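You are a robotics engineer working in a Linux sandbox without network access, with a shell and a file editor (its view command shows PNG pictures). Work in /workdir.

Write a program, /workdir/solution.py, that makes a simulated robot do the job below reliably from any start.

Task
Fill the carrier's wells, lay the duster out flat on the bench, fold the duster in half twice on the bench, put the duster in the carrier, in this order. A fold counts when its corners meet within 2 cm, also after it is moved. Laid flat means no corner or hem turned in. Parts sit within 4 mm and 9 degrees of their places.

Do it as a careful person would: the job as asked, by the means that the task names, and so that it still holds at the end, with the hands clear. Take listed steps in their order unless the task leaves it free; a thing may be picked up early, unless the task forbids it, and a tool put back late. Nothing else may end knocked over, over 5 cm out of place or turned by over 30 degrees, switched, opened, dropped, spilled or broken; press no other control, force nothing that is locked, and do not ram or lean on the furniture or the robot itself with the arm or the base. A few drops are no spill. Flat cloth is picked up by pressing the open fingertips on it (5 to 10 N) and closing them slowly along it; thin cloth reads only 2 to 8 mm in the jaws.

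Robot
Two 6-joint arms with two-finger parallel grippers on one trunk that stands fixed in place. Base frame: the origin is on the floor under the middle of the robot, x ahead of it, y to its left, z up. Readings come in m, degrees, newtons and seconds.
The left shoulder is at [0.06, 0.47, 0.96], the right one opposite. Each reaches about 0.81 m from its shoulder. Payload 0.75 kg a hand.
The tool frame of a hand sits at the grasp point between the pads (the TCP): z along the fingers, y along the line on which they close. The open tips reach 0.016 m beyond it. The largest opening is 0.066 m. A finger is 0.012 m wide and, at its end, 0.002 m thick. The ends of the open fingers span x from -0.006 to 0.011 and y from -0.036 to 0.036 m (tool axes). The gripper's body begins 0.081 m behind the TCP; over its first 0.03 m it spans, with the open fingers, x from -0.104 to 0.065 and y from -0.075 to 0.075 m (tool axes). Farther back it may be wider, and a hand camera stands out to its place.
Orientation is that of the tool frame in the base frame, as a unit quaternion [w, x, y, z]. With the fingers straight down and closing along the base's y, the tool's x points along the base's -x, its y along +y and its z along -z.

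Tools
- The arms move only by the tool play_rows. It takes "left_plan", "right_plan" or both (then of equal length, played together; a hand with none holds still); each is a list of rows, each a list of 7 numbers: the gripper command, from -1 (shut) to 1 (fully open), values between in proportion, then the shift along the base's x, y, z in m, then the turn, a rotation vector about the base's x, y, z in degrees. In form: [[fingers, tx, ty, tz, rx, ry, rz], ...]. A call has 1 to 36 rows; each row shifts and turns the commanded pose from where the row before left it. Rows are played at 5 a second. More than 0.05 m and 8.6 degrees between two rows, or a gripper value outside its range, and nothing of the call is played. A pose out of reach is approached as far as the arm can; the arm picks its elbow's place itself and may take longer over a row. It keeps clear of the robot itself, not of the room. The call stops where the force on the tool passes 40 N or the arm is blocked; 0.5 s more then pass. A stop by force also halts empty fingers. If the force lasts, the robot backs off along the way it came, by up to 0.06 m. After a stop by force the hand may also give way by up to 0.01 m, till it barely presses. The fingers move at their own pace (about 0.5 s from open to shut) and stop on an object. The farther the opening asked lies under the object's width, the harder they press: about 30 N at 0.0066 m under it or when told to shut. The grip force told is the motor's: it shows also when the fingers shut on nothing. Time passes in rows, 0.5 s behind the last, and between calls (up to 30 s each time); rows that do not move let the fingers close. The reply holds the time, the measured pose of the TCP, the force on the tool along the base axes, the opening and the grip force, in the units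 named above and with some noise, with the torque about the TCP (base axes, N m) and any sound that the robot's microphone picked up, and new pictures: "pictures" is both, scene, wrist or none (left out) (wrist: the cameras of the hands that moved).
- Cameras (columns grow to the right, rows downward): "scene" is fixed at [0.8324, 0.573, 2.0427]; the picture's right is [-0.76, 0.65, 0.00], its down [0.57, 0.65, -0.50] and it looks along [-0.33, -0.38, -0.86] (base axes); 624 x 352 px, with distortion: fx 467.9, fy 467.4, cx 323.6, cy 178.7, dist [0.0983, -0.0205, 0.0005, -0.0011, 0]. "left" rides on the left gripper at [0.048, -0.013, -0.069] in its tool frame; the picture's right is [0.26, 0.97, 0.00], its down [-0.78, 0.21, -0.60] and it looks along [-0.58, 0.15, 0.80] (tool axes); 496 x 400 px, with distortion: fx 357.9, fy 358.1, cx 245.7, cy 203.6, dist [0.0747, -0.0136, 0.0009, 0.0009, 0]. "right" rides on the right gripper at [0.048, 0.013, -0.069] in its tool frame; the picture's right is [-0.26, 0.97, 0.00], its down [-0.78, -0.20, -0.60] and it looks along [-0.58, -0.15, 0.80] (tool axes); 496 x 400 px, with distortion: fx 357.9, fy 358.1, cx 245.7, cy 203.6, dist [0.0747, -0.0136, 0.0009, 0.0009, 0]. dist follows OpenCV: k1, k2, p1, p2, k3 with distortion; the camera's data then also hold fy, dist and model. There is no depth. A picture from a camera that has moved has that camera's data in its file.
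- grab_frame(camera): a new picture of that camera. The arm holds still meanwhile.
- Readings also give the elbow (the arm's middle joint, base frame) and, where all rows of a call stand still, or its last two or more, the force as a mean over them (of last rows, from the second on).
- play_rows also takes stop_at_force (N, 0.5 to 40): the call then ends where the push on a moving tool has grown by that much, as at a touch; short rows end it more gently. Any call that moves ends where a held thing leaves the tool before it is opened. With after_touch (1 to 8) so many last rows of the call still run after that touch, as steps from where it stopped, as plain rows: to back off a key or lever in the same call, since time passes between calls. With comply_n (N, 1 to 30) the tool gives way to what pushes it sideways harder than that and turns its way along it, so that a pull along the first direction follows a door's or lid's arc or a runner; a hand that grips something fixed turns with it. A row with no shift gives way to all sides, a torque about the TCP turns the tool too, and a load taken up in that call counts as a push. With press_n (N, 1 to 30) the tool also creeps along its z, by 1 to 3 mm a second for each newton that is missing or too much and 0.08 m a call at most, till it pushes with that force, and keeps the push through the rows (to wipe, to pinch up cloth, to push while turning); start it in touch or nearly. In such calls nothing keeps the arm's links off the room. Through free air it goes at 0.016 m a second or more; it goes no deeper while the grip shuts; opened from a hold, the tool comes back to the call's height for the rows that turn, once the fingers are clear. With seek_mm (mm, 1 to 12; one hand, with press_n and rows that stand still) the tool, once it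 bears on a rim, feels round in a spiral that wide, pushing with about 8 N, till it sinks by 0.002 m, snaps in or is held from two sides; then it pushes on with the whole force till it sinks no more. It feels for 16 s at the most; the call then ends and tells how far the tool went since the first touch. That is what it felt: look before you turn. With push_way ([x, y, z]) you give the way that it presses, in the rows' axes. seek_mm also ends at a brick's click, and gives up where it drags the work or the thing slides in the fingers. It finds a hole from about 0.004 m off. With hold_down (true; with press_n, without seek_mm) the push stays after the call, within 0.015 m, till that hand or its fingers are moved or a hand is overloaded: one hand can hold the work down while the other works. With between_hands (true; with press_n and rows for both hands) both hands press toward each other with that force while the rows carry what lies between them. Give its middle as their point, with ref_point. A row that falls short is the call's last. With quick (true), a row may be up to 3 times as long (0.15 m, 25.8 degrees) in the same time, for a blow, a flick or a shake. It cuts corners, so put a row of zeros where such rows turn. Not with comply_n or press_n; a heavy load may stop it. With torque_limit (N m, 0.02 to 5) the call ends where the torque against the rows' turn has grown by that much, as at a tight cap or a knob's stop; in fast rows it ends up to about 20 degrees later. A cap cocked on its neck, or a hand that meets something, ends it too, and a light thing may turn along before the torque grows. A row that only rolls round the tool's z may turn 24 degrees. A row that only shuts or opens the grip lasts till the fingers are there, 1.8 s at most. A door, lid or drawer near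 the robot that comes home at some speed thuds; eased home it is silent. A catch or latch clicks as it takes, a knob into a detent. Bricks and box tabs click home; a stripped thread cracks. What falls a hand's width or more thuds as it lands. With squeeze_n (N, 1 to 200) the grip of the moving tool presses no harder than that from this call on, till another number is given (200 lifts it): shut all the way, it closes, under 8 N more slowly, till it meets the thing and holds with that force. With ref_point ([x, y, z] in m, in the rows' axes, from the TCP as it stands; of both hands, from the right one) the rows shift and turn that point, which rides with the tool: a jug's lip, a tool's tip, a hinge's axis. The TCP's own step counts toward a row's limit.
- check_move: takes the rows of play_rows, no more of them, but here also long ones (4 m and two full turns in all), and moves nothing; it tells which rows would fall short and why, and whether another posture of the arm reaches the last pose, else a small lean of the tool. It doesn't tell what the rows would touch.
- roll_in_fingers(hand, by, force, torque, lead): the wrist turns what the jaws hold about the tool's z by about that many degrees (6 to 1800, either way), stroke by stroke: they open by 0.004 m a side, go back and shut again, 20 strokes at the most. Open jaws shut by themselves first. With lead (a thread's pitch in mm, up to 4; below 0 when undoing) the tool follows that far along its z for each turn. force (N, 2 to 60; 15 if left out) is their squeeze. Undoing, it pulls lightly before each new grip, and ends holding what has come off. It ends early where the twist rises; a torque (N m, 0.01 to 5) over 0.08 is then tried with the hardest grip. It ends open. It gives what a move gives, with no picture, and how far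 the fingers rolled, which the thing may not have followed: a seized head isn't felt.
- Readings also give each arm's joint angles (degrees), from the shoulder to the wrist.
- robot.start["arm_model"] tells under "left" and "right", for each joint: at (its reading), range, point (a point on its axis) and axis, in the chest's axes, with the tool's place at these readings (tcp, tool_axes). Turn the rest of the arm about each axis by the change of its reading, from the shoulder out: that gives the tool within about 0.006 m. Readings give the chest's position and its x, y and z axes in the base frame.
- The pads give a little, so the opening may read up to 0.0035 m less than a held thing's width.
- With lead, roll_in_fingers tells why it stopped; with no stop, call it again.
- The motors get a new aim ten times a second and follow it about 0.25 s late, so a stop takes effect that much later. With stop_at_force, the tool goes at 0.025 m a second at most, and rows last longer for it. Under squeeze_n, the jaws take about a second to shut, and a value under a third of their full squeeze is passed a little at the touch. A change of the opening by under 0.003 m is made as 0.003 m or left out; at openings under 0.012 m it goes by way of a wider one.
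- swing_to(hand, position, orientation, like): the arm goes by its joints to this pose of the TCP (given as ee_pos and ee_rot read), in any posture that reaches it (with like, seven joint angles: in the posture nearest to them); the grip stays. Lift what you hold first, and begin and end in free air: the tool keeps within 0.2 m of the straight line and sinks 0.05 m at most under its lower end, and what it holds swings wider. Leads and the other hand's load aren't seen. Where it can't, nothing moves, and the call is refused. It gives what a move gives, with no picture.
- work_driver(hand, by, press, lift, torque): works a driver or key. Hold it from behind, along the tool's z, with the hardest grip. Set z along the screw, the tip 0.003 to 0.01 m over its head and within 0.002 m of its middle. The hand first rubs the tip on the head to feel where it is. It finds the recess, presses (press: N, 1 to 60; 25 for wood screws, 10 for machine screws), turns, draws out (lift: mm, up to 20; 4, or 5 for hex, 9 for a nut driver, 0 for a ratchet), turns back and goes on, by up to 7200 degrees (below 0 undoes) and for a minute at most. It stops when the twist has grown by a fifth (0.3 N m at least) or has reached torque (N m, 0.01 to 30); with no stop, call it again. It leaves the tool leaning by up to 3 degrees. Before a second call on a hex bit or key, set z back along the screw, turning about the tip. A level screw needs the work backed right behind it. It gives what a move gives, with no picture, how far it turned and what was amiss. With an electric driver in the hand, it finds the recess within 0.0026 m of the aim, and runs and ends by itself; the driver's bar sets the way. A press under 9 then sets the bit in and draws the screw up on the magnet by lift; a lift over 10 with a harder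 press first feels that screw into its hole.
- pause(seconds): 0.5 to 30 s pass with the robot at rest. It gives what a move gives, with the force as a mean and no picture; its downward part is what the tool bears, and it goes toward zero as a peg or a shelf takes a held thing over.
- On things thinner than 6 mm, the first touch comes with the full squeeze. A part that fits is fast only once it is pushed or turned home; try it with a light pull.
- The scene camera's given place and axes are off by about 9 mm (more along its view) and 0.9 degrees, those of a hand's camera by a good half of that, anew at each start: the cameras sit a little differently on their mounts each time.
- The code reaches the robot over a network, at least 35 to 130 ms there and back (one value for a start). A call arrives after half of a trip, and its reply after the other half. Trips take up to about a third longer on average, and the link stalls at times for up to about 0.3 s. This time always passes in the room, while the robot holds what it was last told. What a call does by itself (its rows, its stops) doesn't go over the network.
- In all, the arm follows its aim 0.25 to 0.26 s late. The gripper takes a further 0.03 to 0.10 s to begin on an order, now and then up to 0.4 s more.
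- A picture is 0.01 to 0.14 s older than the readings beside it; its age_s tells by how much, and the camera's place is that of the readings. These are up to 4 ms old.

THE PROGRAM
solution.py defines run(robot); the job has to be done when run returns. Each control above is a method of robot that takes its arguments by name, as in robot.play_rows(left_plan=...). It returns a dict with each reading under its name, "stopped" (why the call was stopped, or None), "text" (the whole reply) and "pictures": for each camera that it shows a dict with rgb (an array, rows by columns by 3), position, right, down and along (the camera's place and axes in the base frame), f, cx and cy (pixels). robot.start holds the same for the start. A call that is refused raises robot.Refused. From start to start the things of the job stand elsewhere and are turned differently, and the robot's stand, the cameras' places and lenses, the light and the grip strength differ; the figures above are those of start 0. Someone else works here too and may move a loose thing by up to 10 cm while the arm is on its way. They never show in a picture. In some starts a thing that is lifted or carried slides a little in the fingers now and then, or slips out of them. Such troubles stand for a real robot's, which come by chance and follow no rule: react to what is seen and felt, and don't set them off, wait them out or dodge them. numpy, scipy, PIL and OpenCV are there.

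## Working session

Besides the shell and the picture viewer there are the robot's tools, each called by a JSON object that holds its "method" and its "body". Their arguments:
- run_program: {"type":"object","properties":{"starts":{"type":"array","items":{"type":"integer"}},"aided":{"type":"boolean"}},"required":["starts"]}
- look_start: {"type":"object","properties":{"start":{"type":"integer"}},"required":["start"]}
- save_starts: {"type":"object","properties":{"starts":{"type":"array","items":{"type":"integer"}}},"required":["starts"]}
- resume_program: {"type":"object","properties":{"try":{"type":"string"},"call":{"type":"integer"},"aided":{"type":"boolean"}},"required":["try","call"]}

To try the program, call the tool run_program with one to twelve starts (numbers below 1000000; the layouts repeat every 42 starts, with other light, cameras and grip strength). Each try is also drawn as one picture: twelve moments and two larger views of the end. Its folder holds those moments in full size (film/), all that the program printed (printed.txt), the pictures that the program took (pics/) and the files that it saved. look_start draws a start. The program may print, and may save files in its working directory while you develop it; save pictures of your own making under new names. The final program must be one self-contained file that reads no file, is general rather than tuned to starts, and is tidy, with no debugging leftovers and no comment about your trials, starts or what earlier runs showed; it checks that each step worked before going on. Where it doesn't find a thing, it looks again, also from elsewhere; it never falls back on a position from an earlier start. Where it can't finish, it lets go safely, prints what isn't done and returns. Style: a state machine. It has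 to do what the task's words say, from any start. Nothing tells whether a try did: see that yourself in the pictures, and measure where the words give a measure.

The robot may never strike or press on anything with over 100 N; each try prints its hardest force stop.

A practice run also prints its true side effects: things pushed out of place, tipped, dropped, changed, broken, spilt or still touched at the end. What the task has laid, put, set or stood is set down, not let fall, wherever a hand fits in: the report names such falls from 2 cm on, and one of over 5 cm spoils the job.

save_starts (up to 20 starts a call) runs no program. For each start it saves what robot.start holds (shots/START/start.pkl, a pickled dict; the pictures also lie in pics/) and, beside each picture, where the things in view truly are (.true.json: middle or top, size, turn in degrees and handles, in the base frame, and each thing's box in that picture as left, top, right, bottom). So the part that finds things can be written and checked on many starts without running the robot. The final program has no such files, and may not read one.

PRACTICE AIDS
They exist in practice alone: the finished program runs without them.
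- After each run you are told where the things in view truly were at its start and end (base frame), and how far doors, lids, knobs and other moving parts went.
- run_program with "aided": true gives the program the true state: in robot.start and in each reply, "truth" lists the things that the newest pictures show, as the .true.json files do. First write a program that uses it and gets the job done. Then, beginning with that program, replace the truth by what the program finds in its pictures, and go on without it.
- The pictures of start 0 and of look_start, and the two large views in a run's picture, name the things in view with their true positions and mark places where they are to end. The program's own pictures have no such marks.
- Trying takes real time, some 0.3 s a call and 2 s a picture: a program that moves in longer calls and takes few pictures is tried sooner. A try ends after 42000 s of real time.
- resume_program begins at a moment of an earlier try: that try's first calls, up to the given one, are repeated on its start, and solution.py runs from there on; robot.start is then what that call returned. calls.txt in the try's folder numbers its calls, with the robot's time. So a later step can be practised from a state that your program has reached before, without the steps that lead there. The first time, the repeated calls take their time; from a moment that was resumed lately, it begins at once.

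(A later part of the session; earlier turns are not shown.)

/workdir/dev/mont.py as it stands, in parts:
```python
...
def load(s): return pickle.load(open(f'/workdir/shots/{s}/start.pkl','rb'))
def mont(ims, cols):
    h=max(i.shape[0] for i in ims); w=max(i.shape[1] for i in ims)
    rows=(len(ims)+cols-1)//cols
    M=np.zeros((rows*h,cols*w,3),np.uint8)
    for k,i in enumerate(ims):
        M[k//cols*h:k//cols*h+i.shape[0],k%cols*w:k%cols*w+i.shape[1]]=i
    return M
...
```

{"method": "run_program", "body": {"starts": [1,2,17,8], "aided": true}}

```text
start 1: the program ran to its end; ended at 85 s after 31 calls; force stops 0; side effects: none; picture: runs/006_start1/film.png
truly, at the start (base frame, m): screen spray middle [0.57, -0.365, 0.796], turned -93.0 degrees; contact cleaner middle [0.578, -0.236, 0.791], turned -93.0 degrees; dusting brush middle [0.585, -0.111, 0.784], turned -93.0 degrees; heat paste middle [0.566, -0.43, 0.767], turned -93.0 degrees; solder dispenser middle [0.574, -0.3, 0.775], turned -93.0 degrees; fuse pack middle [0.581, -0.171, 0.77], turned -93.0 degrees; duster middle [0.51, 0.17, 0.761], its own corners [[0.484, 0.178, 0.741], [0.426, 0.112, 0.761], [0.634, 0.136, 0.741], [0.552, 0.273, 0.742]], 24% lying open; bench top [0.577, -0.206, 0.74], turned -93.0 degrees; carrier top [0.389, -0.21, 0.744], turned -93.0 degrees; house-call carrier middle [0.385, -0.275, 0.757], turned -93.0 degrees; long steel tray middle [0.576, -0.27, 0.746], turned -93.0 degrees; folded blue t-shirt middle [0.436, -0.683, 0.769], turned -92.0 degrees; folded blue t-shirt middle [0.442, -0.691, 0.749], turned -95.0 degrees
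truly, at the end (base frame, m): screen spray middle [0.57, -0.365, 0.796], turned -93.0 degrees; contact cleaner middle [0.578, -0.236, 0.791], turned -93.0 degrees; dusting brush middle [0.585, -0.111, 0.784], turned -93.0 degrees; heat paste middle [0.566, -0.43, 0.767], turned -93.0 degrees; solder dispenser middle [0.574, -0.3, 0.775], turned -93.0 degrees; fuse pack middle [0.581, -0.171, 0.77], turned -93.0 degrees; duster middle [0.51, 0.17, 0.761], its own corners [[0.484, 0.178, 0.741], [0.426, 0.112, 0.761], [0.634, 0.136, 0.741], [0.552, 0.273, 0.742]], 24% lying open; carrier top [0.389, -0.21, 0.744], turned -93.0 degrees; house-call carrier middle [0.385, -0.275, 0.757], turned -93.0 degrees; long steel tray middle [0.576, -0.27, 0.746], turned -93.0 degrees; folded blue t-shirt middle [0.436, -0.683, 0.769], turned -92.0 degrees; folded blue t-shirt middle [0.442, -0.691, 0.749], turned -95.0 degrees
 [-0.52 -0.26  0.05] None 29.6 [4.2, 2.5, 1.4] 0.066 2.0
right cmd [ 0.2224 -0.3641  0.9684] err [ 0.0025 -0.0002  0.005 ] [ 0.02 -0.79  0.15] None 31.2 [3.8, 1.7, -0.6] 0.066 1.6
right cmd [ 0.3679 -0.3308  0.9177] err [-0.0025 -0.0032  0.0039] [-1.03 -0.21  0.46] None 34.0 [-6.2, -1.4, -0.2] 0.066 2.7
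right cmd [ 0.3488 -0.3231  0.8767] err [ 0.0002 -0.0023  0.0023] [-1.04  0.46  0.32] None 35.6 [4.9, 1.6, -0.3] 0.066 1.7
right cmd [ 0.2615 -0.4713  0.9544] err [ 0.0023 -0.0008  0.0059] [ 0.75 -0.3   0.18] None 39.5 [3.7, 0.5, 0.2] 0.066 3.4
right cmd [ 0.3244 -0.3204  0.8911] err [-0.0029 -0.0044  0.0052] [-1.15 -0.01  0.23] None 43.5 [-2.6, -2.4, -0.5] 0.066 3.9
right cmd [ 0.2947 -0.4901  0.9194] err [-0.003   0.0002  0.0033] [1.26 1.13 0.16] None 48.3 [-0.4, 0.8, -1.7] 0.066 4.0
right cmd [ 0.3374 -0.3735  1.0168] err [ 0.0011 -0.0016  0.0056] [ 0.14 -0.4   0.05] None 51.7 [-4.6, -2.1, -1.9] 0.066 3.3
right cmd [ 0.2487 -0.4499  0.9464] err [ 0.0017 -0.0006  0.0068] [0.76 0.51 0.21] None 54.5 [3.4, 0.2, 2.0] 0.066 2.7
right cmd [ 0.3339 -0.3896  0.9431] err [-0.0018 -0.0023  0.0047] [ 0.01 -0.3   0.06] None 57.3 [-4.4, -0.3, -0.6] 0.066 2.8
right cmd [ 0.3018 -0.4886  0.9138] err [ 0.0003 -0.0001  0.0054] [1.09 0.89 0.23] None 60.7 [4.6, 0.0, 0.3] 0.066 3.3
right cmd [ 0.2306 -0.4307  0.9577] err [0.0027 0.0013 0.0078] [ 0.72 -0.35  0.21] None 63.1 [4.2, 1.9, 0.6] 0.066 2.7
right cmd [ 0.3266 -0.4509  0.886 ] err [-0.0048  0.0017  0.0079] [ 0.54 -0.03 -0.4 ] None 65.1 [-4.6, -0.3, -0.9] 0.066 2.1
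right cmd [ 0.3831 -0.3283  0.8762] err [-0.0024 -0.0022  0.0061] [-0.81 -0.35  0.43] None 69.3 [-4.2, -0.8, -1.1] 0.066 4.2
right cmd [ 0.3215 -0.281   0.9305] err [-0.0007  0.0009  0.0006] [-0.41  0.38  0.2 ] None 71.5 [3.8, 2.5, -0.9] 0.066 2.2
right cmd [ 0.3396 -0.4111  0.8801] err [0.0002 0.0009 0.0091] [ 0.45 -0.53 -0.19] None 74.5 [-0.4, 0.4, 3.0] 0.066 2.8
right cmd [ 0.2326 -0.4143  0.948 ] err [0.0012 0.001  0.0069] [ 0.68 -0.35  0.05] None 76.5 [3.0, 0.8, 1.5] 0.066 2.5
right cmd [ 0.3202 -0.4464  0.8708] err [-0.0031  0.0008  0.0071] [ 0.37 -0.06 -0.2 ] None 78.5 [-4.0, 0.4, 0.2] 0.066 2.0
right cmd [ 0.2927 -0.3583  0.8716] err [0.0016 0.0005 0.0087] [ 0.26 -0.8   0.32] None 81.4 [1.9, 1.1, -0.7] 0.066 3.0
right cmd [ 0.2679 -0.3748  0.9708] err [-0.0016  0.0002  0.0028] [-0.11  0.46  0.18] None 83.4 [0.3, 0.5, -3.2] 0.066 2.1
right cmd [ 0.2996 -0.3525  0.8865] err [0.0007 0.0023 0.0101] [ 0.13 -0.77  0.35] None 85.2 [0.7, 0.5, 2.1] 0.066 1.9

start 2: the program ran to its end; ended at 88 s after 31 calls; force stops 0; side effects: none; picture: runs/006_start2/film.png
truly, at the start (base frame, m): screen spray middle [0.577, -0.402, 0.796], turned -94.0 degrees; contact cleaner middle [0.586, -0.273, 0.791], turned -94.0 degrees; dusting brush middle [0.594, -0.148, 0.784], turned -94.0 degrees; heat paste middle [0.573, -0.467, 0.767], turned -94.0 degrees; solder dispenser middle [0.582, -0.337, 0.775], turned -94.0 degrees; fuse pack middle [0.59, -0.208, 0.77], turned -94.0 degrees; duster middle [0.523, 0.147, 0.761], its own corners [[0.498, 0.156, 0.741], [0.438, 0.092, 0.761], [0.646, 0.11, 0.741], [0.568, 0.249, 0.742]], 24% lying open; carrier top [0.392, -0.229, 0.744], turned -95.0 degrees; folded blue t-shirt middle [0.426, -0.703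, 0.769], turned -94.0 degrees; folded blue t-shirt middle [0.432, -0.711, 0.749], turned -96.0 degrees
truly, at the end (base frame, m): screen spray middle [0.577, -0.402, 0.796], turned -94.0 degrees; contact cleaner middle [0.586, -0.273, 0.791], turned -94.0 degrees; dusting brush middle [0.594, -0.148, 0.784], turned -94.0 degrees; heat paste middle [0.573, -0.467, 0.767], turned -94.0 degrees; solder dispenser middle [0.582, -0.337, 0.775], turned -94.0 degrees; fuse pack middle [0.59, -0.208, 0.77], turned -94.0 degrees; duster middle [0.523, 0.147, 0.761], its own corners [[0.498, 0.156, 0.741], [0.438, 0.092, 0.761], [0.646, 0.11, 0.741], [0.568, 0.249, 0.742]], 24% lying open; bench top [0.58, -0.23, 0.74], turned -95.0 degrees; carrier top [0.392, -0.229, 0.744], turned -95.0 degrees; house-call carrier middle [0.386, -0.294, 0.757], turned -95.0 degrees; folded blue t-shirt middle [0.426, -0.703, 0.769], turned -94.0 degrees; folded blue t-shirt middle [0.432, -0.711, 0.749], turned -96.0 degrees; long steel tray middle [0.584, -0.307, 0.746], turned -94.0 degrees
 31.6 [4.2, 2.0, 0.1] 0.066 1.8
right cmd [ 0.2188 -0.3827  0.9684] err [ 0.0031 -0.001   0.0041] [-1.24 -0.21  0.02] None 33.2 [2.8, 1.1, 0.3] 0.066 2.0
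right cmd [ 0.3643 -0.3494  0.9177] err [-0.0018 -0.0035  0.0018] [-1.23  0.74  0.63] None 36.0 [-4.8, -1.2, -1.6] 0.066 2.9
right cmd [ 0.3451 -0.3417  0.8767] err [ 0.0003 -0.003   0.0002] [-1.4   1.89 -0.17] None 37.7 [5.0, 2.7, -1.0] 0.066 1.6
right cmd [ 0.2578 -0.4898  0.9544] err [ 0.0023 -0.0023  0.005 ] [-0.44 -0.37 -0.06] None 41.7 [3.6, 0.5, -1.2] 0.066 3.9
right cmd [ 0.3208 -0.3389  0.8911] err [-0.0041 -0.0056  0.0041] [-1.72  1.2  -0.37] None 45.8 [-3.4, -1.8, 0.4] 0.066 3.7
right cmd [ 0.2911 -0.5086  0.9194] err [-0.0033  0.0006  0.0019] [0.4  0.15 0.11] None 50.7 [-0.5, 0.0, -2.5] 0.066 4.6
right cmd [ 0.3338 -0.3921  1.0168] err [ 0.0003 -0.0028  0.0026] [-0.84  0.28  0.52] None 54.2 [-5.1, -1.4, -1.8] 0.066 3.1
right cmd [ 0.2451 -0.4684  0.9464] err [ 0.0003 -0.0022  0.0046] [-0.21 -0.14  0.17] None 57.0 [3.0, 1.0, 1.3] 0.066 2.7
right cmd [ 0.3303 -0.4082  0.9431] err [-0.0018 -0.0018  0.0035] [-0.94 -0.01  0.62] None 59.9 [-4.6, -0.1, -0.6] 0.066 2.7
right cmd [ 0.2982 -0.5071  0.9138] err [ 0.0005 -0.0003  0.004 ] [-0.    0.05 -0.18] None 63.4 [3.8, -0.5, -0.5] 0.066 3.3
right cmd [ 0.227  -0.4492  0.9577] err [ 0.0023 -0.0012  0.0061] [-0.47 -0.29 -0.06] None 65.8 [3.8, -1.0, 1.2] 0.066 2.3
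right cmd [ 0.323  -0.4694  0.886 ] err [-0.004  -0.0007  0.0038] [-0.58 -0.17  0.05] None 67.9 [-3.7, 0.2, 0.4] 0.066 2.3
right cmd [ 0.3795 -0.3469  0.8762] err [-0.0031 -0.0015  0.0045] [-0.89  1.17  0.56] None 72.1 [-4.3, -1.7, -0.1] 0.066 3.6
right cmd [ 0.3179 -0.2995  0.9305] err [ 0.0008 -0.0004 -0.001 ] [-1.59  1.08  0.17] None 74.4 [5.1, 2.9, -0.6] 0.066 2.4
right cmd [ 0.336  -0.4297  0.8801] err [-0.0007 -0.0003  0.0072] [-0.48 -0.31  0.25] None 77.4 [0.7, -0.2, 2.5] 0.066 3.0
right cmd [ 0.3166 -0.4649  0.8708] err [-0.0021  0.0004  0.003 ] [-0.55  0.37  0.1 ] None 79.0 [4.7, 0.0, -1.1] 0.066 1.8
right cmd [ 0.2891 -0.3768  0.8716] err [ 0.0002 -0.0004  0.0071] [-0.63  0.1  -0.14] None 82.1 [1.3, -0.1, 0.6] 0.066 3.0
right cmd [ 0.2643 -0.3933  0.9708] err [-0.002  -0.0001  0.0017] [-1.17  0.98  0.12] None 84.1 [1.0, -0.2, -3.3] 0.066 2.1
right cmd [ 0.296  -0.371   0.8865] err [ 0.0009 -0.0007  0.0104] [-0.49 -0.02 -0.11] None 86.0 [0.1, -0.1, 1.9] 0.066 2.0
right cmd [ 0.3348 -0.4708  0.9056] err [-0.0043 -0.      0.0049] [-0.67  0.2  -0.08] None 88.4 [-4.0, 0.6, -0.4] 0.066 2.4

start 17: the program ran to its end; ended at 91 s after 31 calls; force stops 0; side effects: none; picture: runs/006_start17/film.png
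truly, at the start (base frame, m): screen spray middle [0.643, -0.43, 0.796], turned -82.0 degrees; contact cleaner middle [0.624, -0.302, 0.791], turned -82.0 degrees; dusting brush middle [0.606, -0.178, 0.784], turned -82.0 degrees; heat paste middle [0.653, -0.494, 0.767], turned -82.0 degrees; solder dispenser middle [0.633, -0.366, 0.775], turned -82.0 degrees; fuse pack middle [0.614, -0.237, 0.77], turned -82.0 degrees; duster middle [0.491, 0.123, 0.761], its own corners [[0.465, 0.127, 0.741], [0.417, 0.054, 0.761], [0.618, 0.107, 0.741], [0.518, 0.231, 0.742]], 24% lying open; bench top [0.61, -0.24, 0.74], turned -85.0 degrees; carrier top [0.425, -0.27, 0.744], turned -85.0 degrees; house-call carrier middle [0.43, -0.335, 0.757], turned -85.0 degrees; long steel tray middle [0.629, -0.336, 0.746], turned -82.0 degrees
truly, at the end (base frame, m): screen spray middle [0.643, -0.43, 0.796], turned -82.0 degrees; contact cleaner middle [0.624, -0.302, 0.791], turned -82.0 degrees; dusting brush middle [0.606, -0.178, 0.784], turned -82.0 degrees; heat paste middle [0.653, -0.494, 0.767], turned -82.0 degrees; solder dispenser middle [0.633, -0.366, 0.775], turned -82.0 degrees; fuse pack middle [0.614, -0.237, 0.77], turned -82.0 degrees; duster middle [0.491, 0.123, 0.761], its own corners [[0.465, 0.127, 0.741], [0.417, 0.054, 0.761], [0.618, 0.107, 0.741], [0.518, 0.231, 0.742]], 24% lying open; carrier top [0.425, -0.27, 0.744], turned -85.0 degrees; house-call carrier middle [0.43, -0.335, 0.757], turned -85.0 degrees; long steel tray middle [0.629, -0.336, 0.746], turned -82.0 degrees; folded blue t-shirt middle [0.538, -0.732, 0.769], turned -84.0 degrees
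 None 28.5 [-5.3, -1.8, -0.5] 0.066 2.5
right cmd [ 0.4109 -0.4273  0.9021] err [-0.0015 -0.0004 -0.0038] [-0.38  0.51  0.25] None 32.6 [5.1, 0.9, -0.8] 0.066 3.8
right cmd [ 0.3376 -0.427   0.9044] err [-0.0004 -0.0004  0.0005] [-0.27  0.52 -0.28] None 34.8 [3.9, 0.4, 0.0] 0.066 2.3
right cmd [ 0.3348 -0.3872  0.9606] err [-0.0026 -0.001   0.0006] [-0.07 -0.32  0.05] None 36.4 [-2.9, -1.3, -1.9] 0.066 1.8
right cmd [ 0.3626 -0.4262  0.8762] err [-0.0009  0.0011  0.0041] [-0.1  -0.31  0.07] None 38.2 [1.5, 0.6, 2.8] 0.066 1.9
right cmd [ 0.2849 -0.4237  0.9684] err [-0.0034 -0.002  -0.0029] [ 0.38  0.71 -0.63] None 40.2 [0.1, 0.5, -3.6] 0.066 2.2
right cmd [ 0.4304 -0.3904  0.9177] err [-0.0033  0.0003 -0.0003] [-0.55  0.07  0.39] None 43.1 [-5.5, -0.5, -1.3] 0.066 2.9
right cmd [ 0.307  -0.5418  0.8961] err [0.0007 0.0003 0.0015] [0.72 0.43 0.27] None 47.3 [4.3, -1.2, -1.2] 0.066 3.8
right cmd [ 0.4113 -0.3827  0.8767] err [-0.0035 -0.0021  0.0008] [-0.98  0.06  0.16] None 51.5 [-4.3, -0.4, 0.6] 0.066 3.9
right cmd [ 0.324  -0.5308  0.9544] err [ 0.0011 -0.0016  0.    ] [0.95 0.5  0.19] None 55.5 [3.1, 0.3, -1.5] 0.066 3.9
right cmd [ 0.3869 -0.3799  0.8911] err [-0.0039 -0.0026  0.0013] [-0.64  0.28  0.  ] None 59.6 [-2.6, -1.1, 0.5] 0.066 4.0
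right cmd [ 0.3572 -0.5496  0.9194] err [-0.002   0.0023  0.0006] [1.26 0.72 0.15] None 64.4 [-3.9, 2.9, -0.9] 0.066 4.1
right cmd [ 0.3999 -0.4331  1.0168] err [-0.0008 -0.0018  0.0008] [ 0.51 -0.02  0.18] None 67.8 [-6.0, -1.3, -1.1] 0.066 3.3
right cmd [ 0.3112 -0.5094  0.9464] err [-0.0012 -0.0012  0.0027] [ 0.74  0.62 -0.2 ] None 70.7 [4.3, -1.0, 0.0] 0.066 3.0
right cmd [ 0.3964 -0.4492  0.9431] err [-0.0019 -0.0012  0.0011] [ 0.44  0.07 -0.11] None 73.5 [-4.2, -0.6, -0.9] 0.066 2.8
right cmd [ 0.3643 -0.5481  0.9138] err [-0.0018  0.0007 -0.0004] [1.04 1.4  0.07] None 77.0 [3.1, -1.5, -0.9] 0.066 3.3
right cmd [ 0.2931 -0.4902  0.9577] err [-0.0003 -0.0001  0.0028] [ 0.84  0.15 -0.05] None 79.4 [3.3, -0.9, 0.3] 0.066 2.7
right cmd [ 0.3891 -0.5104  0.886 ] err [-0.0039  0.0031  0.0014] [ 0.59  0.32 -0.13] None 81.4 [-4.1, 0.8, -0.3] 0.066 2.0
right cmd [ 0.4456 -0.3879  0.8762] err [-0.0028 -0.0005  0.0021] [-0.53  0.17  0.43] None 85.6 [-5.0, -1.1, -0.5] 0.066 4.2
right cmd [ 0.3841 -0.3405  0.9305] err [-0.0007  0.0021 -0.0034] [-0.51  0.59 -0.04] None 88.0 [5.9, 2.3, -1.6] 0.066 2.6
right cmd [ 0.4021 -0.4707  0.8801] err [-0.0044  0.0016  0.003 ] [ 0.72  0.38 -0.06] None 91.0 [-5.4, -0.1, 0.5] 0.066 2.8

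start 8: the program ran to its end; ended at 89 s after 31 calls; force stops 0; side effects: none; picture: runs/006_start8/film.png
truly, at the start (base frame, m): screen spray middle [0.598, -0.262, 0.796], turned -87.0 degrees; contact cleaner middle [0.59, -0.132, 0.791], turned -87.0 degrees; dusting brush middle [0.583, -0.008, 0.784], turned -87.0 degrees; heat paste middle [0.602, -0.327, 0.767], turned -87.0 degrees; solder dispenser middle [0.594, -0.197, 0.775], turned -87.0 degrees; fuse pack middle [0.586, -0.067, 0.77], turned -87.0 degrees; duster middle [0.507, 0.261, 0.761], its own corners [[0.482, 0.269, 0.741], [0.424, 0.203, 0.761], [0.631, 0.228, 0.741], [0.549, 0.365, 0.742]], 24% lying open; carrier top [0.387, -0.119, 0.744], turned -93.0 degrees; folded blue t-shirt middle [0.436, -0.592, 0.769], turned -92.0 degrees; folded blue t-shirt middle [0.442, -0.6, 0.749], turned -95.0 degrees
truly, at the end (base frame, m): screen spray middle [0.598, -0.262, 0.796], turned -87.0 degrees; contact cleaner middle [0.59, -0.132, 0.791], turned -87.0 degrees; dusting brush middle [0.583, -0.008, 0.784], turned -87.0 degrees; heat paste middle [0.602, -0.327, 0.767], turned -87.0 degrees; solder dispenser middle [0.594, -0.197, 0.775], turned -87.0 degrees; fuse pack middle [0.586, -0.067, 0.77], turned -87.0 degrees; duster middle [0.507, 0.261, 0.761], its own corners [[0.482, 0.269, 0.741], [0.424, 0.203, 0.761], [0.631, 0.228, 0.741], [0.549, 0.365, 0.742]], 24% lying open; carrier top [0.387, -0.119, 0.744], turned -93.0 degrees; house-call carrier middle [0.383, -0.184, 0.757], turned -93.0 degrees; long steel tray middle [0.592, -0.167, 0.746], turned -87.0 degrees; folded blue t-shirt middle [0.436, -0.592, 0.769], turned -92.0 degrees;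 folded blue t-shirt middle [0.442, -0.6, 0.749], turned -95.0 degrees
.1 [-2.9, -1.1, -0.3] 0.066 3.6
right cmd [ 0.3464 -0.2768  0.9021] err [-0.0006 -0.0026 -0.0064] [-1.66  1.06  0.09] None 34.1 [5.3, 3.1, -1.3] 0.066 3.7
right cmd [ 0.273  -0.2765  0.9044] err [-0.     -0.003  -0.0034] [-1.54  0.4  -0.39] None 36.2 [3.3, 3.2, -0.1] 0.066 2.1
right cmd [ 0.2703 -0.2367  0.9606] err [-0.0011 -0.0047 -0.0039] [-1.62  0.13  0.39] None 37.8 [-1.3, -3.3, -0.7] 0.066 1.8
right cmd [ 0.2981 -0.2757  0.8762] err [-0.0017 -0.      0.0039] [-1.03  0.26  0.15] None 39.6 [0.6, 0.3, 2.4] 0.066 1.7
right cmd [ 0.2204 -0.2731  0.9684] err [-0.0006 -0.0044 -0.0037] [-1.8   0.25 -0.1 ] None 41.6 [0.1, 0.0, -2.0] 0.066 2.4
right cmd [ 0.3659 -0.2398  0.9177] err [-0.0009 -0.0023 -0.0001] [-1.36  0.68  0.76] None 44.3 [-3.6, -2.2, -0.9] 0.066 2.9
right cmd [ 0.3468 -0.2321  0.8767] err [-0.0019 -0.002  -0.0053] [-1.48  1.43  0.08] None 45.9 [4.3, 3.3, -1.2] 0.066 1.9
right cmd [ 0.2595 -0.3803  0.9544] err [ 0.0019 -0.0003  0.001 ] [-0.41 -0.12 -0.06] None 49.9 [3.5, 2.4, 0.9] 0.066 3.9
right cmd [ 0.3224 -0.2294  0.8911] err [-0.0008 -0.0036 -0.0009] [-1.47  0.98 -0.09] None 53.9 [-2.8, -2.5, -0.5] 0.066 3.5
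right cmd [ 0.2927 -0.3991  0.9194] err [0.0002 0.     0.0008] [ 0.01 -0.1   0.35] None 58.6 [3.2, 1.1, -0.9] 0.066 4.3
right cmd [ 0.3354 -0.2825  1.0168] err [ 0.0007 -0.0015 -0.0016] [-1.08  0.04  0.47] None 62.0 [-4.6, -2.1, -1.0] 0.066 3.2
right cmd [ 0.2467 -0.3589  0.9464] err [ 0.0006 -0.      0.001 ] [-0.55 -0.16 -0.2 ] None 64.8 [3.5, 1.9, 0.5] 0.066 2.8
right cmd [ 0.3319 -0.2986  0.9431] err [-0.0009 -0.0014 -0.0008] [-0.89 -0.13  0.83] None 67.6 [-3.8, -2.3, -0.9] 0.066 2.7
right cmd [ 0.2998 -0.3976  0.9138] err [-0.0005  0.002   0.0005] [-0.03  0.31  0.24] None 71.0 [3.4, 2.2, -0.4] 0.066 3.2
right cmd [ 0.2286 -0.3397  0.9577] err [-0.0017 -0.0012 -0.0027] [-1.14  0.49  0.4 ] None 73.3 [-0.6, 0.2, -3.4] 0.066 2.4
right cmd [ 0.3246 -0.3599  0.886 ] err [-0.0024 -0.0013 -0.0014] [-0.51  0.08  0.2 ] None 75.3 [-4.0, -1.1, -0.8] 0.066 2.3
right cmd [ 0.3811 -0.2373  0.8762] err [-0.002  -0.0023  0.0001] [-0.97  0.81  0.47] None 79.5 [-5.2, -2.7, 0.3] 0.066 3.9
right cmd [ 0.3195 -0.19    0.9305] err [-0.0019 -0.0014 -0.0102] [-1.83  1.62  0.24] None 81.6 [0.3, 1.8, -3.4] 0.066 2.2
right cmd [ 0.3376 -0.3201  0.8801] err [-0.0009  0.0009 -0.002 ] [-0.83  0.56  0.23] None 84.6 [3.8, 1.4, -1.7] 0.066 2.7
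right cmd [ 0.2994 -0.2605  0.8785] err [ 0.0012 -0.0002 -0.0005] [-1.49  0.97  0.13] None 88.6 [2.9, 3.3, -1.3] 0.066 3.5
```

```bash
cd /workdir; cat > dev/geo.py <<'E'
import numpy as np, cv2, pickle
from scipy.spatial.transform import Rotation as Rot
class Cam:
    def __init__(s,p):
        s.rgb=p['rgb']; s.p=np.array(p['position'],float)
        R=np.array([p['right'],p['down'],p['along']],float).T
        u,_,vt=np.linalg.svd(R); s.R=u@vt
        s.f=np.array([p['f'],p.get('fy',p['f'])]); s.c=np.array([p['cx'],p['cy']]); s.d=np.array(p.get('dist',np.zeros(5)),float)
    def proj_c(s,X):
        x=X[...,0]/X[...,2]; y=X[...,1]/X[...,2]; r2=np.minimum(x*x+y*y,3); k1,k2,p1,p2,k3=s.d
        k=1+r2*(k1+r2*(k2+r2*k3))
        return np.stack([x*k+2*p1*x*y+p2*(r2+2*x*x),y*k+p1*(r2+2*y*y)+2*p2*x*y],-1)*s.f+s.c
    def proj(s,X,R=None,p=None):
        return s.proj_c((np.asarray(X)-(s.p if p is None else p))@(s.R if R is None else R))
    def ray_c(s,uv):
        K=np.array([[s.f[0],0,s.c[0]],[0,s.f[1],s.c[1]],[0,0,1]])
        n=cv2.undistortPoints(np.asarray(uv,float).reshape(-1,1,2),K,s.d).reshape(-1,2)
        return np.c_[n,np.ones(len(n))]
    def hit(s,uv,z):
        d=s.ray_c(uv)@s.R.T
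        return s.p+d*((z-s.p[2])/d[:,2])[:,None]
def rz(a): return Rot.from_euler('z',a,degrees=True).as_matrix()
def ortho(cam,o,R,xr,yr,res):
    xs=np.arange(xr[1],xr[0],-res); ys=np.arange(yr[1],yr[0],-res)
    X,Y=np.meshgrid(xs,ys,indexing='ij')
    P=np.stack([X,Y,0*X],-1)@R.T+o
    uv=cam.proj(P).astype(np.float32)
    return cv2.remap(cam.rgb,uv[...,0],uv[...,1],cv2.INTER_LINEAR)
E
cat > dev/t1.py <<'E'
from geo import *; from mont import mont
ims=[]
for s in (1,2,17,8):
    st,log=pickle.load(open(f'/workdir/runs/006_start{s}/log.pkl','rb'))
    T={t['name']:t for t in st['truth']}; ya=T['carrier']['yaw']+90
    o=np.array(T['carrier']['top'])+rz(ya)@[0,-0.065,0.026]
    for r in log[1:7]:
        ims.append(ortho(Cam(r['pictures']['right']),o,rz(ya),(-0.15,0.15),(-0.24,0.06),0.001)[:,:,::-1])
        for k in range(0,300,50): ims[-1]=np.ascontiguousarray(ims[-1]); cv2.line(ims[-1],(k+10,0),(k+10,300),(0,255,255),1); cv2.line(ims[-1],(0,k),(300,k),(0,255,255),1)
cv2.imwrite('v.png',mont(ims,6))
E
cd dev; python3 t1.py
```

```text
(no output)
```

View /workdir/dev/v.png

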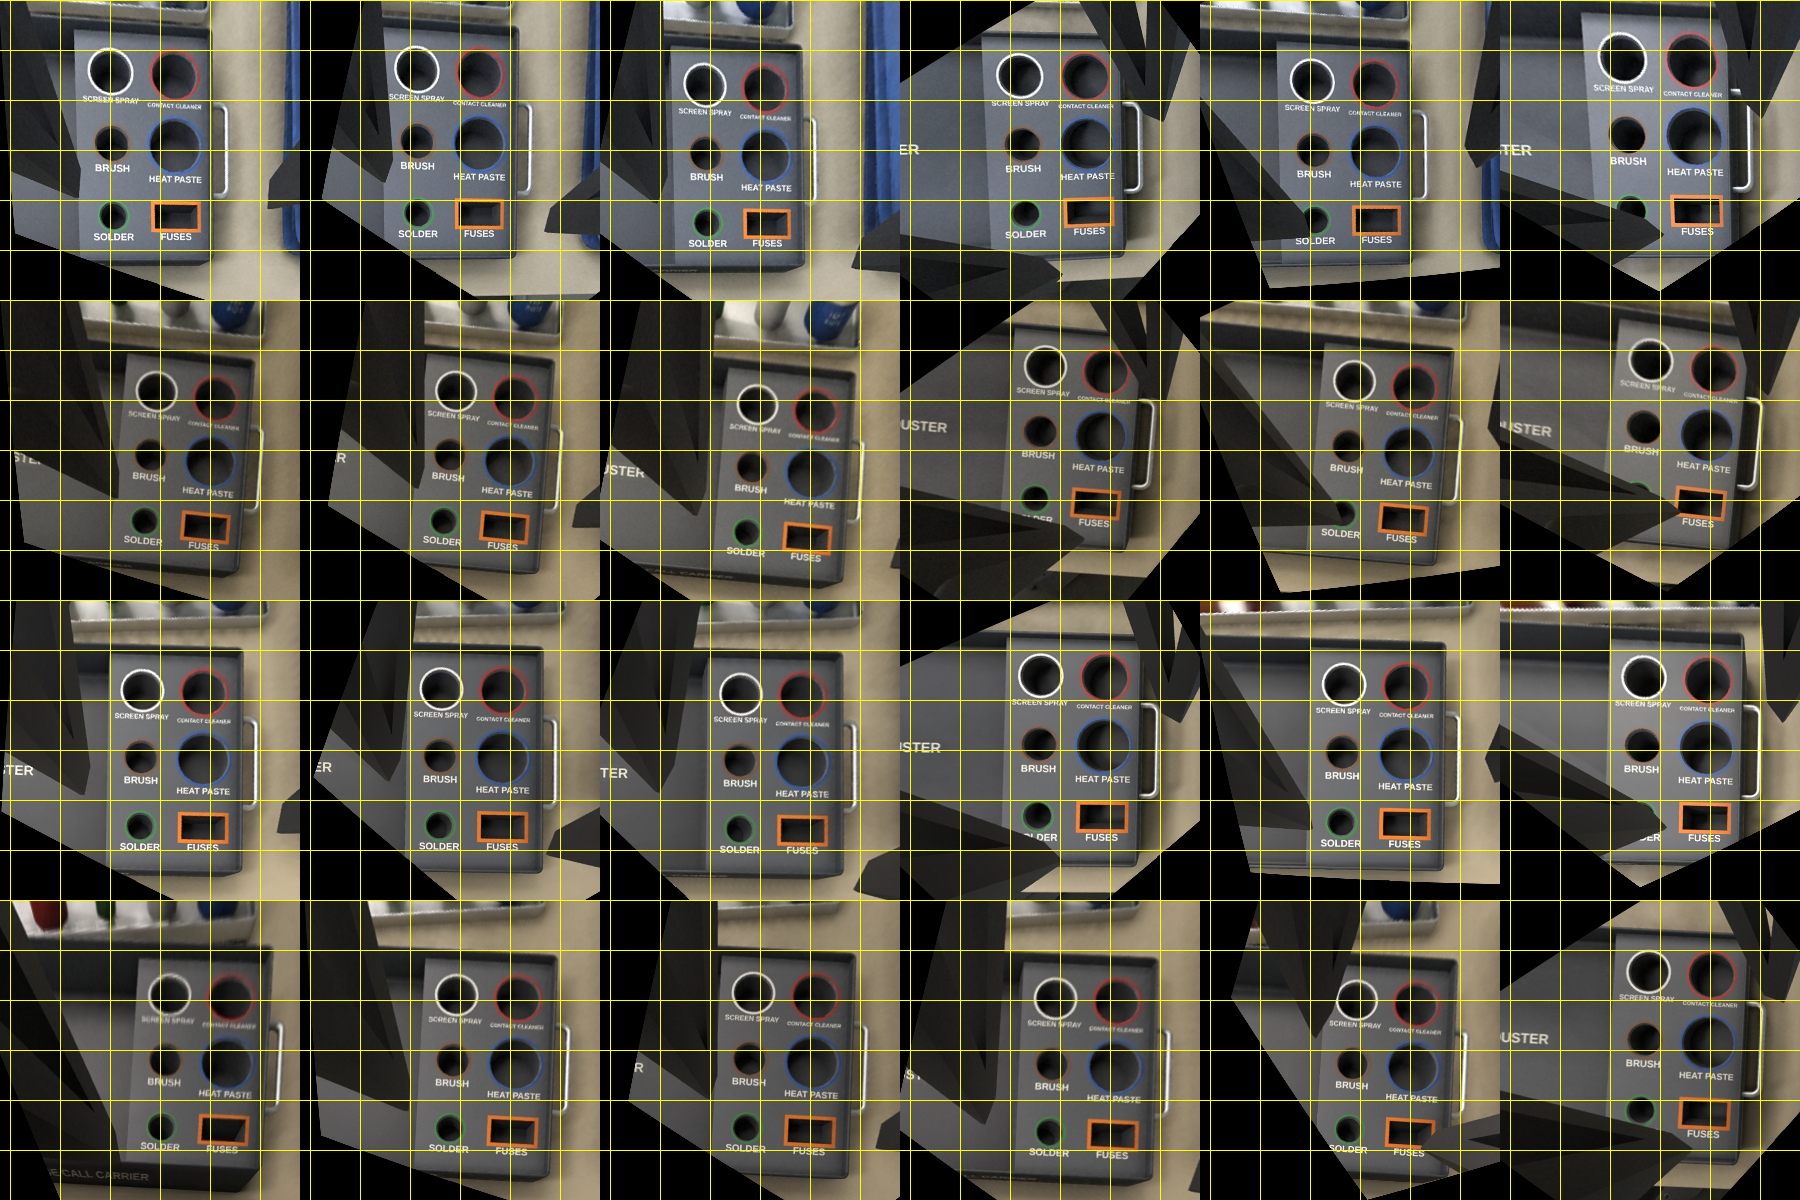

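```bash
cd /workdir/dev; cat > rings.py <<'E'
from geo import *
from scipy.optimize import least_squares
from scipy.ndimage import map_coordinates
# name: x,y,(a,b) half sizes of the ring's middle line, colour weights
W={'spray':[0.069,-0.094,0.0215,0],'cleaner':[0.069,-0.156,0.0235,0],'brush':[0,-0.094,0.016,0],'paste':[0,-0.156,0.027,0],'solder':[-0.069,-0.094,0.0145,0],'fuse':[-0.069,-0.156,0.0135,0.0235]}
CW={'spray':[.2,.2,.2],'cleaner':[1,-.5,-.5],'brush':[1,0,-1],'paste':[-1,0,1],'solder':[-.6,1,-.4],'fuse':[.5,0,-.5]}
def outline(w,n=40):
    x,y,a,b=w
    if b==0:
        t=np.arange(n)*2*np.pi/n; N=np.c_[np.cos(t),np.sin(t),0*t]; return np.array([x,y,0])+a*N,N
    P=[];N=[]
    for sg in(1,-1):
        for t in np.linspace(-.8,.8,12): P.append([x+sg*a,y+t*b,0]);N.append([sg,0,0])
        for t in np.linspace(-.7,.7,8): P.append([x+t*a,y+sg*b,0]);N.append([0,sg,0])
    return np.array(P),np.array(N,float)
def coarse(cam,o,R,W=W):
    res=0.002; im=ortho(cam,o,R,(-0.2,0.2),(-0.33,0.07),res/2).astype(np.float32)
    F={}
    for k in W:
        f=im@np.array(CW[k],np.float32); f=cv2.GaussianBlur(f,(0,0),1.2)-cv2.GaussianBlur(f,(0,0),3)
        F[k]=cv2.resize(np.clip(f,-4,4),None,fx=.5,fy=.5,interpolation=cv2.INTER_AREA)
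    best=(-1e9,)
    for sc in (0.9,0.94,0.97,1,1.03,1.06,1.1):
      for a in range(-9,10,3):
        tot=0
        for k,w in W.items():
            P,_=outline(w,80); P=(P-[0,-0.13,0])@rz(a).T*sc
            t=np.zeros((121,121),np.float32); np.add.at(t,(np.round(60-P[:,0]/res).astype(int),np.round(60-P[:,1]/res).astype(int)),1/len(P))
            tot=tot+cv2.matchTemplate(F[k],t,cv2.TM_CCORR)
        i,j=np.unravel_index(tot.argmax(),tot.shape)
        if tot[i,j]>best[0]: best=(tot[i,j],sc,a,0.2-(i+60.25)*res,0.07-(j+60.25)*res)
    s,sc,a,x,y=best
    c=o+R@[x,y,0]; c=cam.p+(c-cam.p)/sc; R2=R@rz(a)
    return s,c-R2@[0,-0.13,0],R2
def measure(cam,Rc,pc,span,W=W):
    "Rc,pc: camera pose in the carrier frame"
    out=[]; im=cam.rgb.astype(np.float32)
    for ki,(k,w) in enumerate(W.items()):
        f=cv2.GaussianBlur(im@np.array(CW[k],np.float32),(0,0),0.8)
        P,N=outline(w); st=0.00025; m=int(span/st); h=12
        s=np.arange(-m-h,m+h+1)*st
        uv=cam.proj(P[:,None]+s[None,:,None]*N[:,None],Rc,pc)
        ok=((uv>1)&(uv<np.array(im.shape[1::-1])-2)).all((1,2))
        v=map_coordinates(f,[uv[...,1],uv[...,0]],order=1)
        from scipy.ndimage import uniform_filter1d as uf
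        v=uf(v,5,axis=1)
        sc=v[:,h:-h]-np.maximum(v[:,:-2*h],v[:,2*h:]); sym=v[:,h:-h]-0.5*(v[:,:-2*h]+v[:,2*h:])
        j=sym.argmax(1); ii=np.arange(len(P)); val=sc[ii,j]
        ok&=(j>0)&(j<2*m)&(val>max(4,0.35*np.percentile(val,80)))
        for i in ii[ok]:
            pr=sym[i]; lo=max(j[i]-8,0); seg=np.clip(pr[lo:j[i]+9]-0.5*pr[j[i]],0,None)
            d=((seg*np.arange(lo,lo+len(seg))).sum()/seg.sum()-m)*st
            out.append([ki,i,*cam.ray_c(cam.proj(P[i]+d*N[i],Rc,pc))[0,:2]])
    return np.array(out).reshape(-1,4)
def resid(obs,Rc,pc,Wa):
    d=np.c_[obs[:,2:],np.ones(len(obs))]@Rc.T; X=pc+d*(-pc[2]/d[:,2])[:,None]
    w=Wa[obs[:,0].astype(int)]; e=X[:,:2]-w[:,:2]
    rect=w[:,3]>0; i=obs[:,1]%20
    r=np.where(rect,np.where(i<12,abs(e[:,0])-w[:,2],abs(e[:,1])-w[:,3]),np.hypot(*e.T)-w[:,2])
    return r/np.linalg.norm(X-pc,axis=1)*358
def track(cam,o,R,W=W):
    Rc=R.T@cam.R; pc=R.T@(cam.p-o); Wa=np.array(list(W.values()))
    for span in(0.007,0.004,0.002,0.0015):
        obs=measure(cam,Rc,pc,span,W)
        if len(obs)<30: return None
        f=lambda x:resid(obs,Rot.from_rotvec(x[:3]).as_matrix()@Rc,pc+x[3:],Wa)
        x=least_squares(f,np.zeros(6),loss='cauchy',f_scale=span*300).x
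        Rc=Rot.from_rotvec(x[:3]).as_matrix()@Rc; pc=pc+x[3:]
    return Rc,pc,obs,resid(obs,Rc,pc,Wa)
if __name__=='__main__':
    D={}
    for s in (1,2,17,8):
        st,log=pickle.load(open(f'/workdir/runs/006_start{s}/log.pkl','rb'))
        T={t['name']:t for t in st['truth']}; ya=T['carrier']['yaw']+90
        o=np.array(T['carrier']['top'])+rz(ya)@[0,-0.065,0.026]
        D[s]=[]
        for r in log[1:]:
            cam=Cam(r['pictures']['right']); sc,o2,R2=coarse(cam,o,rz(ya)); t=track(cam,o2,R2)
            print(s,round(sc,1),len(t[2]),np.round(np.median(abs(t[3])),2),end=' | ')
            del r['pictures']['right']['rgb']; cam.rgb=None
            D[s].append((r,cam,t))
        D[s]=(st['arm_model'],T,D[s])
    pickle.dump(D,open('cal.pkl','wb'))
E
time python3 rings.py
cat > t2.py <<'E'
from rings import *
D=pickle.load(open('cal.pkl','rb'))
V=[t for s in D for r,c,t in D[s][2] if len(t[2])>120]
Wa=np.array(list(W.values())); P=[(t[0],t[1]) for t in V]
from scipy.sparse import lil_matrix
def un(x):
    w=Wa.copy(); w[:,:3]+=x[:18].reshape(6,3); w[5,3]+=x[18]; return w
def f(x):
    w=un(x); out=[resid(t[2],Rot.from_rotvec(y[:3]).as_matrix()@t[0],t[1]+y[3:],w) for t,y in zip(V,x[19:].reshape(-1,6))]
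    d=x[:18].reshape(6,3)
    return np.concatenate(out+[1e5*np.array([d[:,0].sum(),d[:,1].sum(),d[0,0]+d[1,0]-d[4,0]-d[5,0],d[0,1]+d[1,1]-d[4,1]-d[5,1]])])
n=sum(len(t[2]) for t in V); S=lil_matrix((n+4,19+6*len(V)),dtype=int); S[:,:19]=1; k=0
for i,t in enumerate(V): S[k:k+len(t[2]),19+6*i:25+6*i]=1; k+=len(t[2])
r=least_squares(f,np.zeros(19+6*len(V)),jac_sparsity=S,loss='soft_l1',f_scale=0.3,x_scale='jac',max_nfev=40)
print(len(V),np.round(un(r.x)*1000,2),np.median(abs(r.fun)))
E
time python3 t2.py
```

```text
1 14.7 212 0.27 | 1 13.4 204 0.24 | 1 12.6 215 0.31 | 1 10.9 210 0.27 | 1 12.9 198 0.25 | Traceback (most recent call last):
  File "/workdir/dev/rings.py", line 79, in <module>
    print(s,round(sc,1),len(t[2]),np.round(np.median(abs(t[3])),2),end=' | ')
                            ~^^^
TypeError: 'NoneType' object is not subscriptable

real	0m4.513s
user	0m4.533s
sys	0m0.148s
Traceback (most recent call last):
  File "/workdir/dev/t2.py", line 2, in <module>
    D=pickle.load(open('cal.pkl','rb'))
                  ~~~~^^^^^^^^^^^^^^^^
FileNotFoundError: [Errno 2] No such file or directory: 'cal.pkl'

real	0m0.671s
user	0m0.820s
sys	0m0.044s
```

```bash
cd /workdir/dev; sed -i 's/return cv2.remap(cam.rgb,uv\[...,0\],uv\[...,1\],cv2.INTER_LINEAR)/return cv2.remap(cam.rgb,uv[...,0],uv[...,1],cv2.INTER_LINEAR,borderMode=cv2.BORDER_REPLICATE)/' geo.py
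python3 - <<'E'
s=open('rings.py').read()
s=s.replace("            print(s,round(sc,1)","            if t is None: print('FAIL',round(sc,1),o2-o,end=' | '); continue\n            print(round(sc,1)")
open('rings.py','w').write(s)
E
time python3 rings.py; time python3 t2.py
```

```text
14.7 212 0.27 | 13.4 204 0.24 | 12.6 215 0.31 | 10.9 210 0.27 | 12.9 198 0.25 | FAIL 8.0 [-0.05013261  0.02643132  0.00526019] | 14.8 195 0.31 | 12.5 185 0.3 | 11.7 157 0.2 | 13.9 213 0.3 | 12.3 216 0.25 | 13.3 174 0.28 | 11.9 167 0.24 | 10.5 218 0.22 | 10.3 163 0.19 | 10.8 202 0.28 | 16.9 200 0.18 | 10.3 218 0.25 | 17.6 200 0.19 | 10.4 209 0.28 | 10.1 217 0.23 | 9.7 205 0.32 | 9.9 160 0.26 | 12.9 210 0.34 | 12.9 205 0.28 | 9.2 216 0.25 | 9.5 213 0.3 | 10.9 183 0.26 | 13.3 214 0.28 | 12.5 204 0.27 | 13.9 216 0.29 | 14.1 207 0.27 | 12.8 218 0.29 | 13.2 210 0.27 | 15.9 201 0.23 | 14.1 187 0.34 | 11.1 201 0.32 | 14.4 186 0.25 | 12.0 167 0.2 | 12.9 217 0.27 | 14.6 215 0.21 | 11.9 179 0.29 | 11.4 179 0.32 | 15.4 209 0.24 | 11.3 187 0.24 | 12.9 204 0.27 | 17.1 207 0.17 | 16.8 217 0.27 | 16.3 203 0.21 | 16.1 211 0.28 | 15.5 217 0.24 | 16.1 187 0.3 | 12.0 168 0.31 | 15.8 214 0.36 | 15.7 194 0.3 | 16.5 197 0.31 | 16.2 208 0.35 | 14.8 215 0.26 | 16.7 210 0.33 | 16.6 201 0.23 | 15.3 214 0.33 | 15.7 206 0.28 | 16.5 216 0.31 | 14.3 209 0.27 | 14.5 201 0.22 | 11.4 185 0.33 | 14.0 207 0.33 | 17.5 201 0.27 | 13.0 207 0.3 | 11.9 188 0.27 | 13.1 157 0.19 | 14.1 212 0.34 | 17.6 215 0.31 | 13.0 182 0.25 | 15.2 216 0.27 | 15.3 180 0.28 | 14.4 208 0.27 | 14.3 170 0.31 | 14.2 216 0.24 | 13.2 186 0.32 | 13.0 217 0.26 | 15.1 200 0.18 | 14.8 216 0.25 | 14.8 200 0.2 | 12.3 216 0.28 | 16.3 216 0.25 | 11.1 197 0.27 | 16.3 170 0.27 | 18.0 212 0.34 | 12.2 201 0.27 | 18.9 188 0.26 | 16.6 214 0.3 | 14.6 210 0.29 | 15.7 216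 0.29 | 15.1 199 0.38 | 16.8 204 0.28 | 18.2 202 0.27 | 12.8 184 0.34 | 16.6 205 0.32 | 16.1 185 0.31 | 12.4 163 0.2 | 14.9 213 0.33 | 14.8 216 0.29 | 14.6 196 0.24 | 16.6 216 0.25 | 14.1 182 0.27 | 13.9 169 0.3 | 17.0 208 0.25 | 14.2 192 0.31 | 16.0 218 0.27 | 15.2 203 0.21 | 16.1 215 0.26 | 16.9 200 0.2 | 15.5 217 0.26 | 17.0 215 0.24 | 15.2 185 0.32 | 11.5 172 0.33 | 12.1 213 0.38 | 15.1 193 0.29 | 12.3 178 0.33 | 119 [[  68.96  -93.64   21.05    0.  ]
 [  68.73 -156.32   23.84    0.  ]
 [   0.2   -93.85   17.21    0.  ]
 [   0.46 -156.22   27.26    0.  ]
 [ -69.16  -93.89   14.8     0.  ]
 [ -69.15 -156.08   13.57   23.4 ]] 0.08446415842232033
real	1m22.105s
user	1m21.660s
sys	0m0.808s

real	0m23.941s
user	0m35.856s
sys	0m0.271s
```

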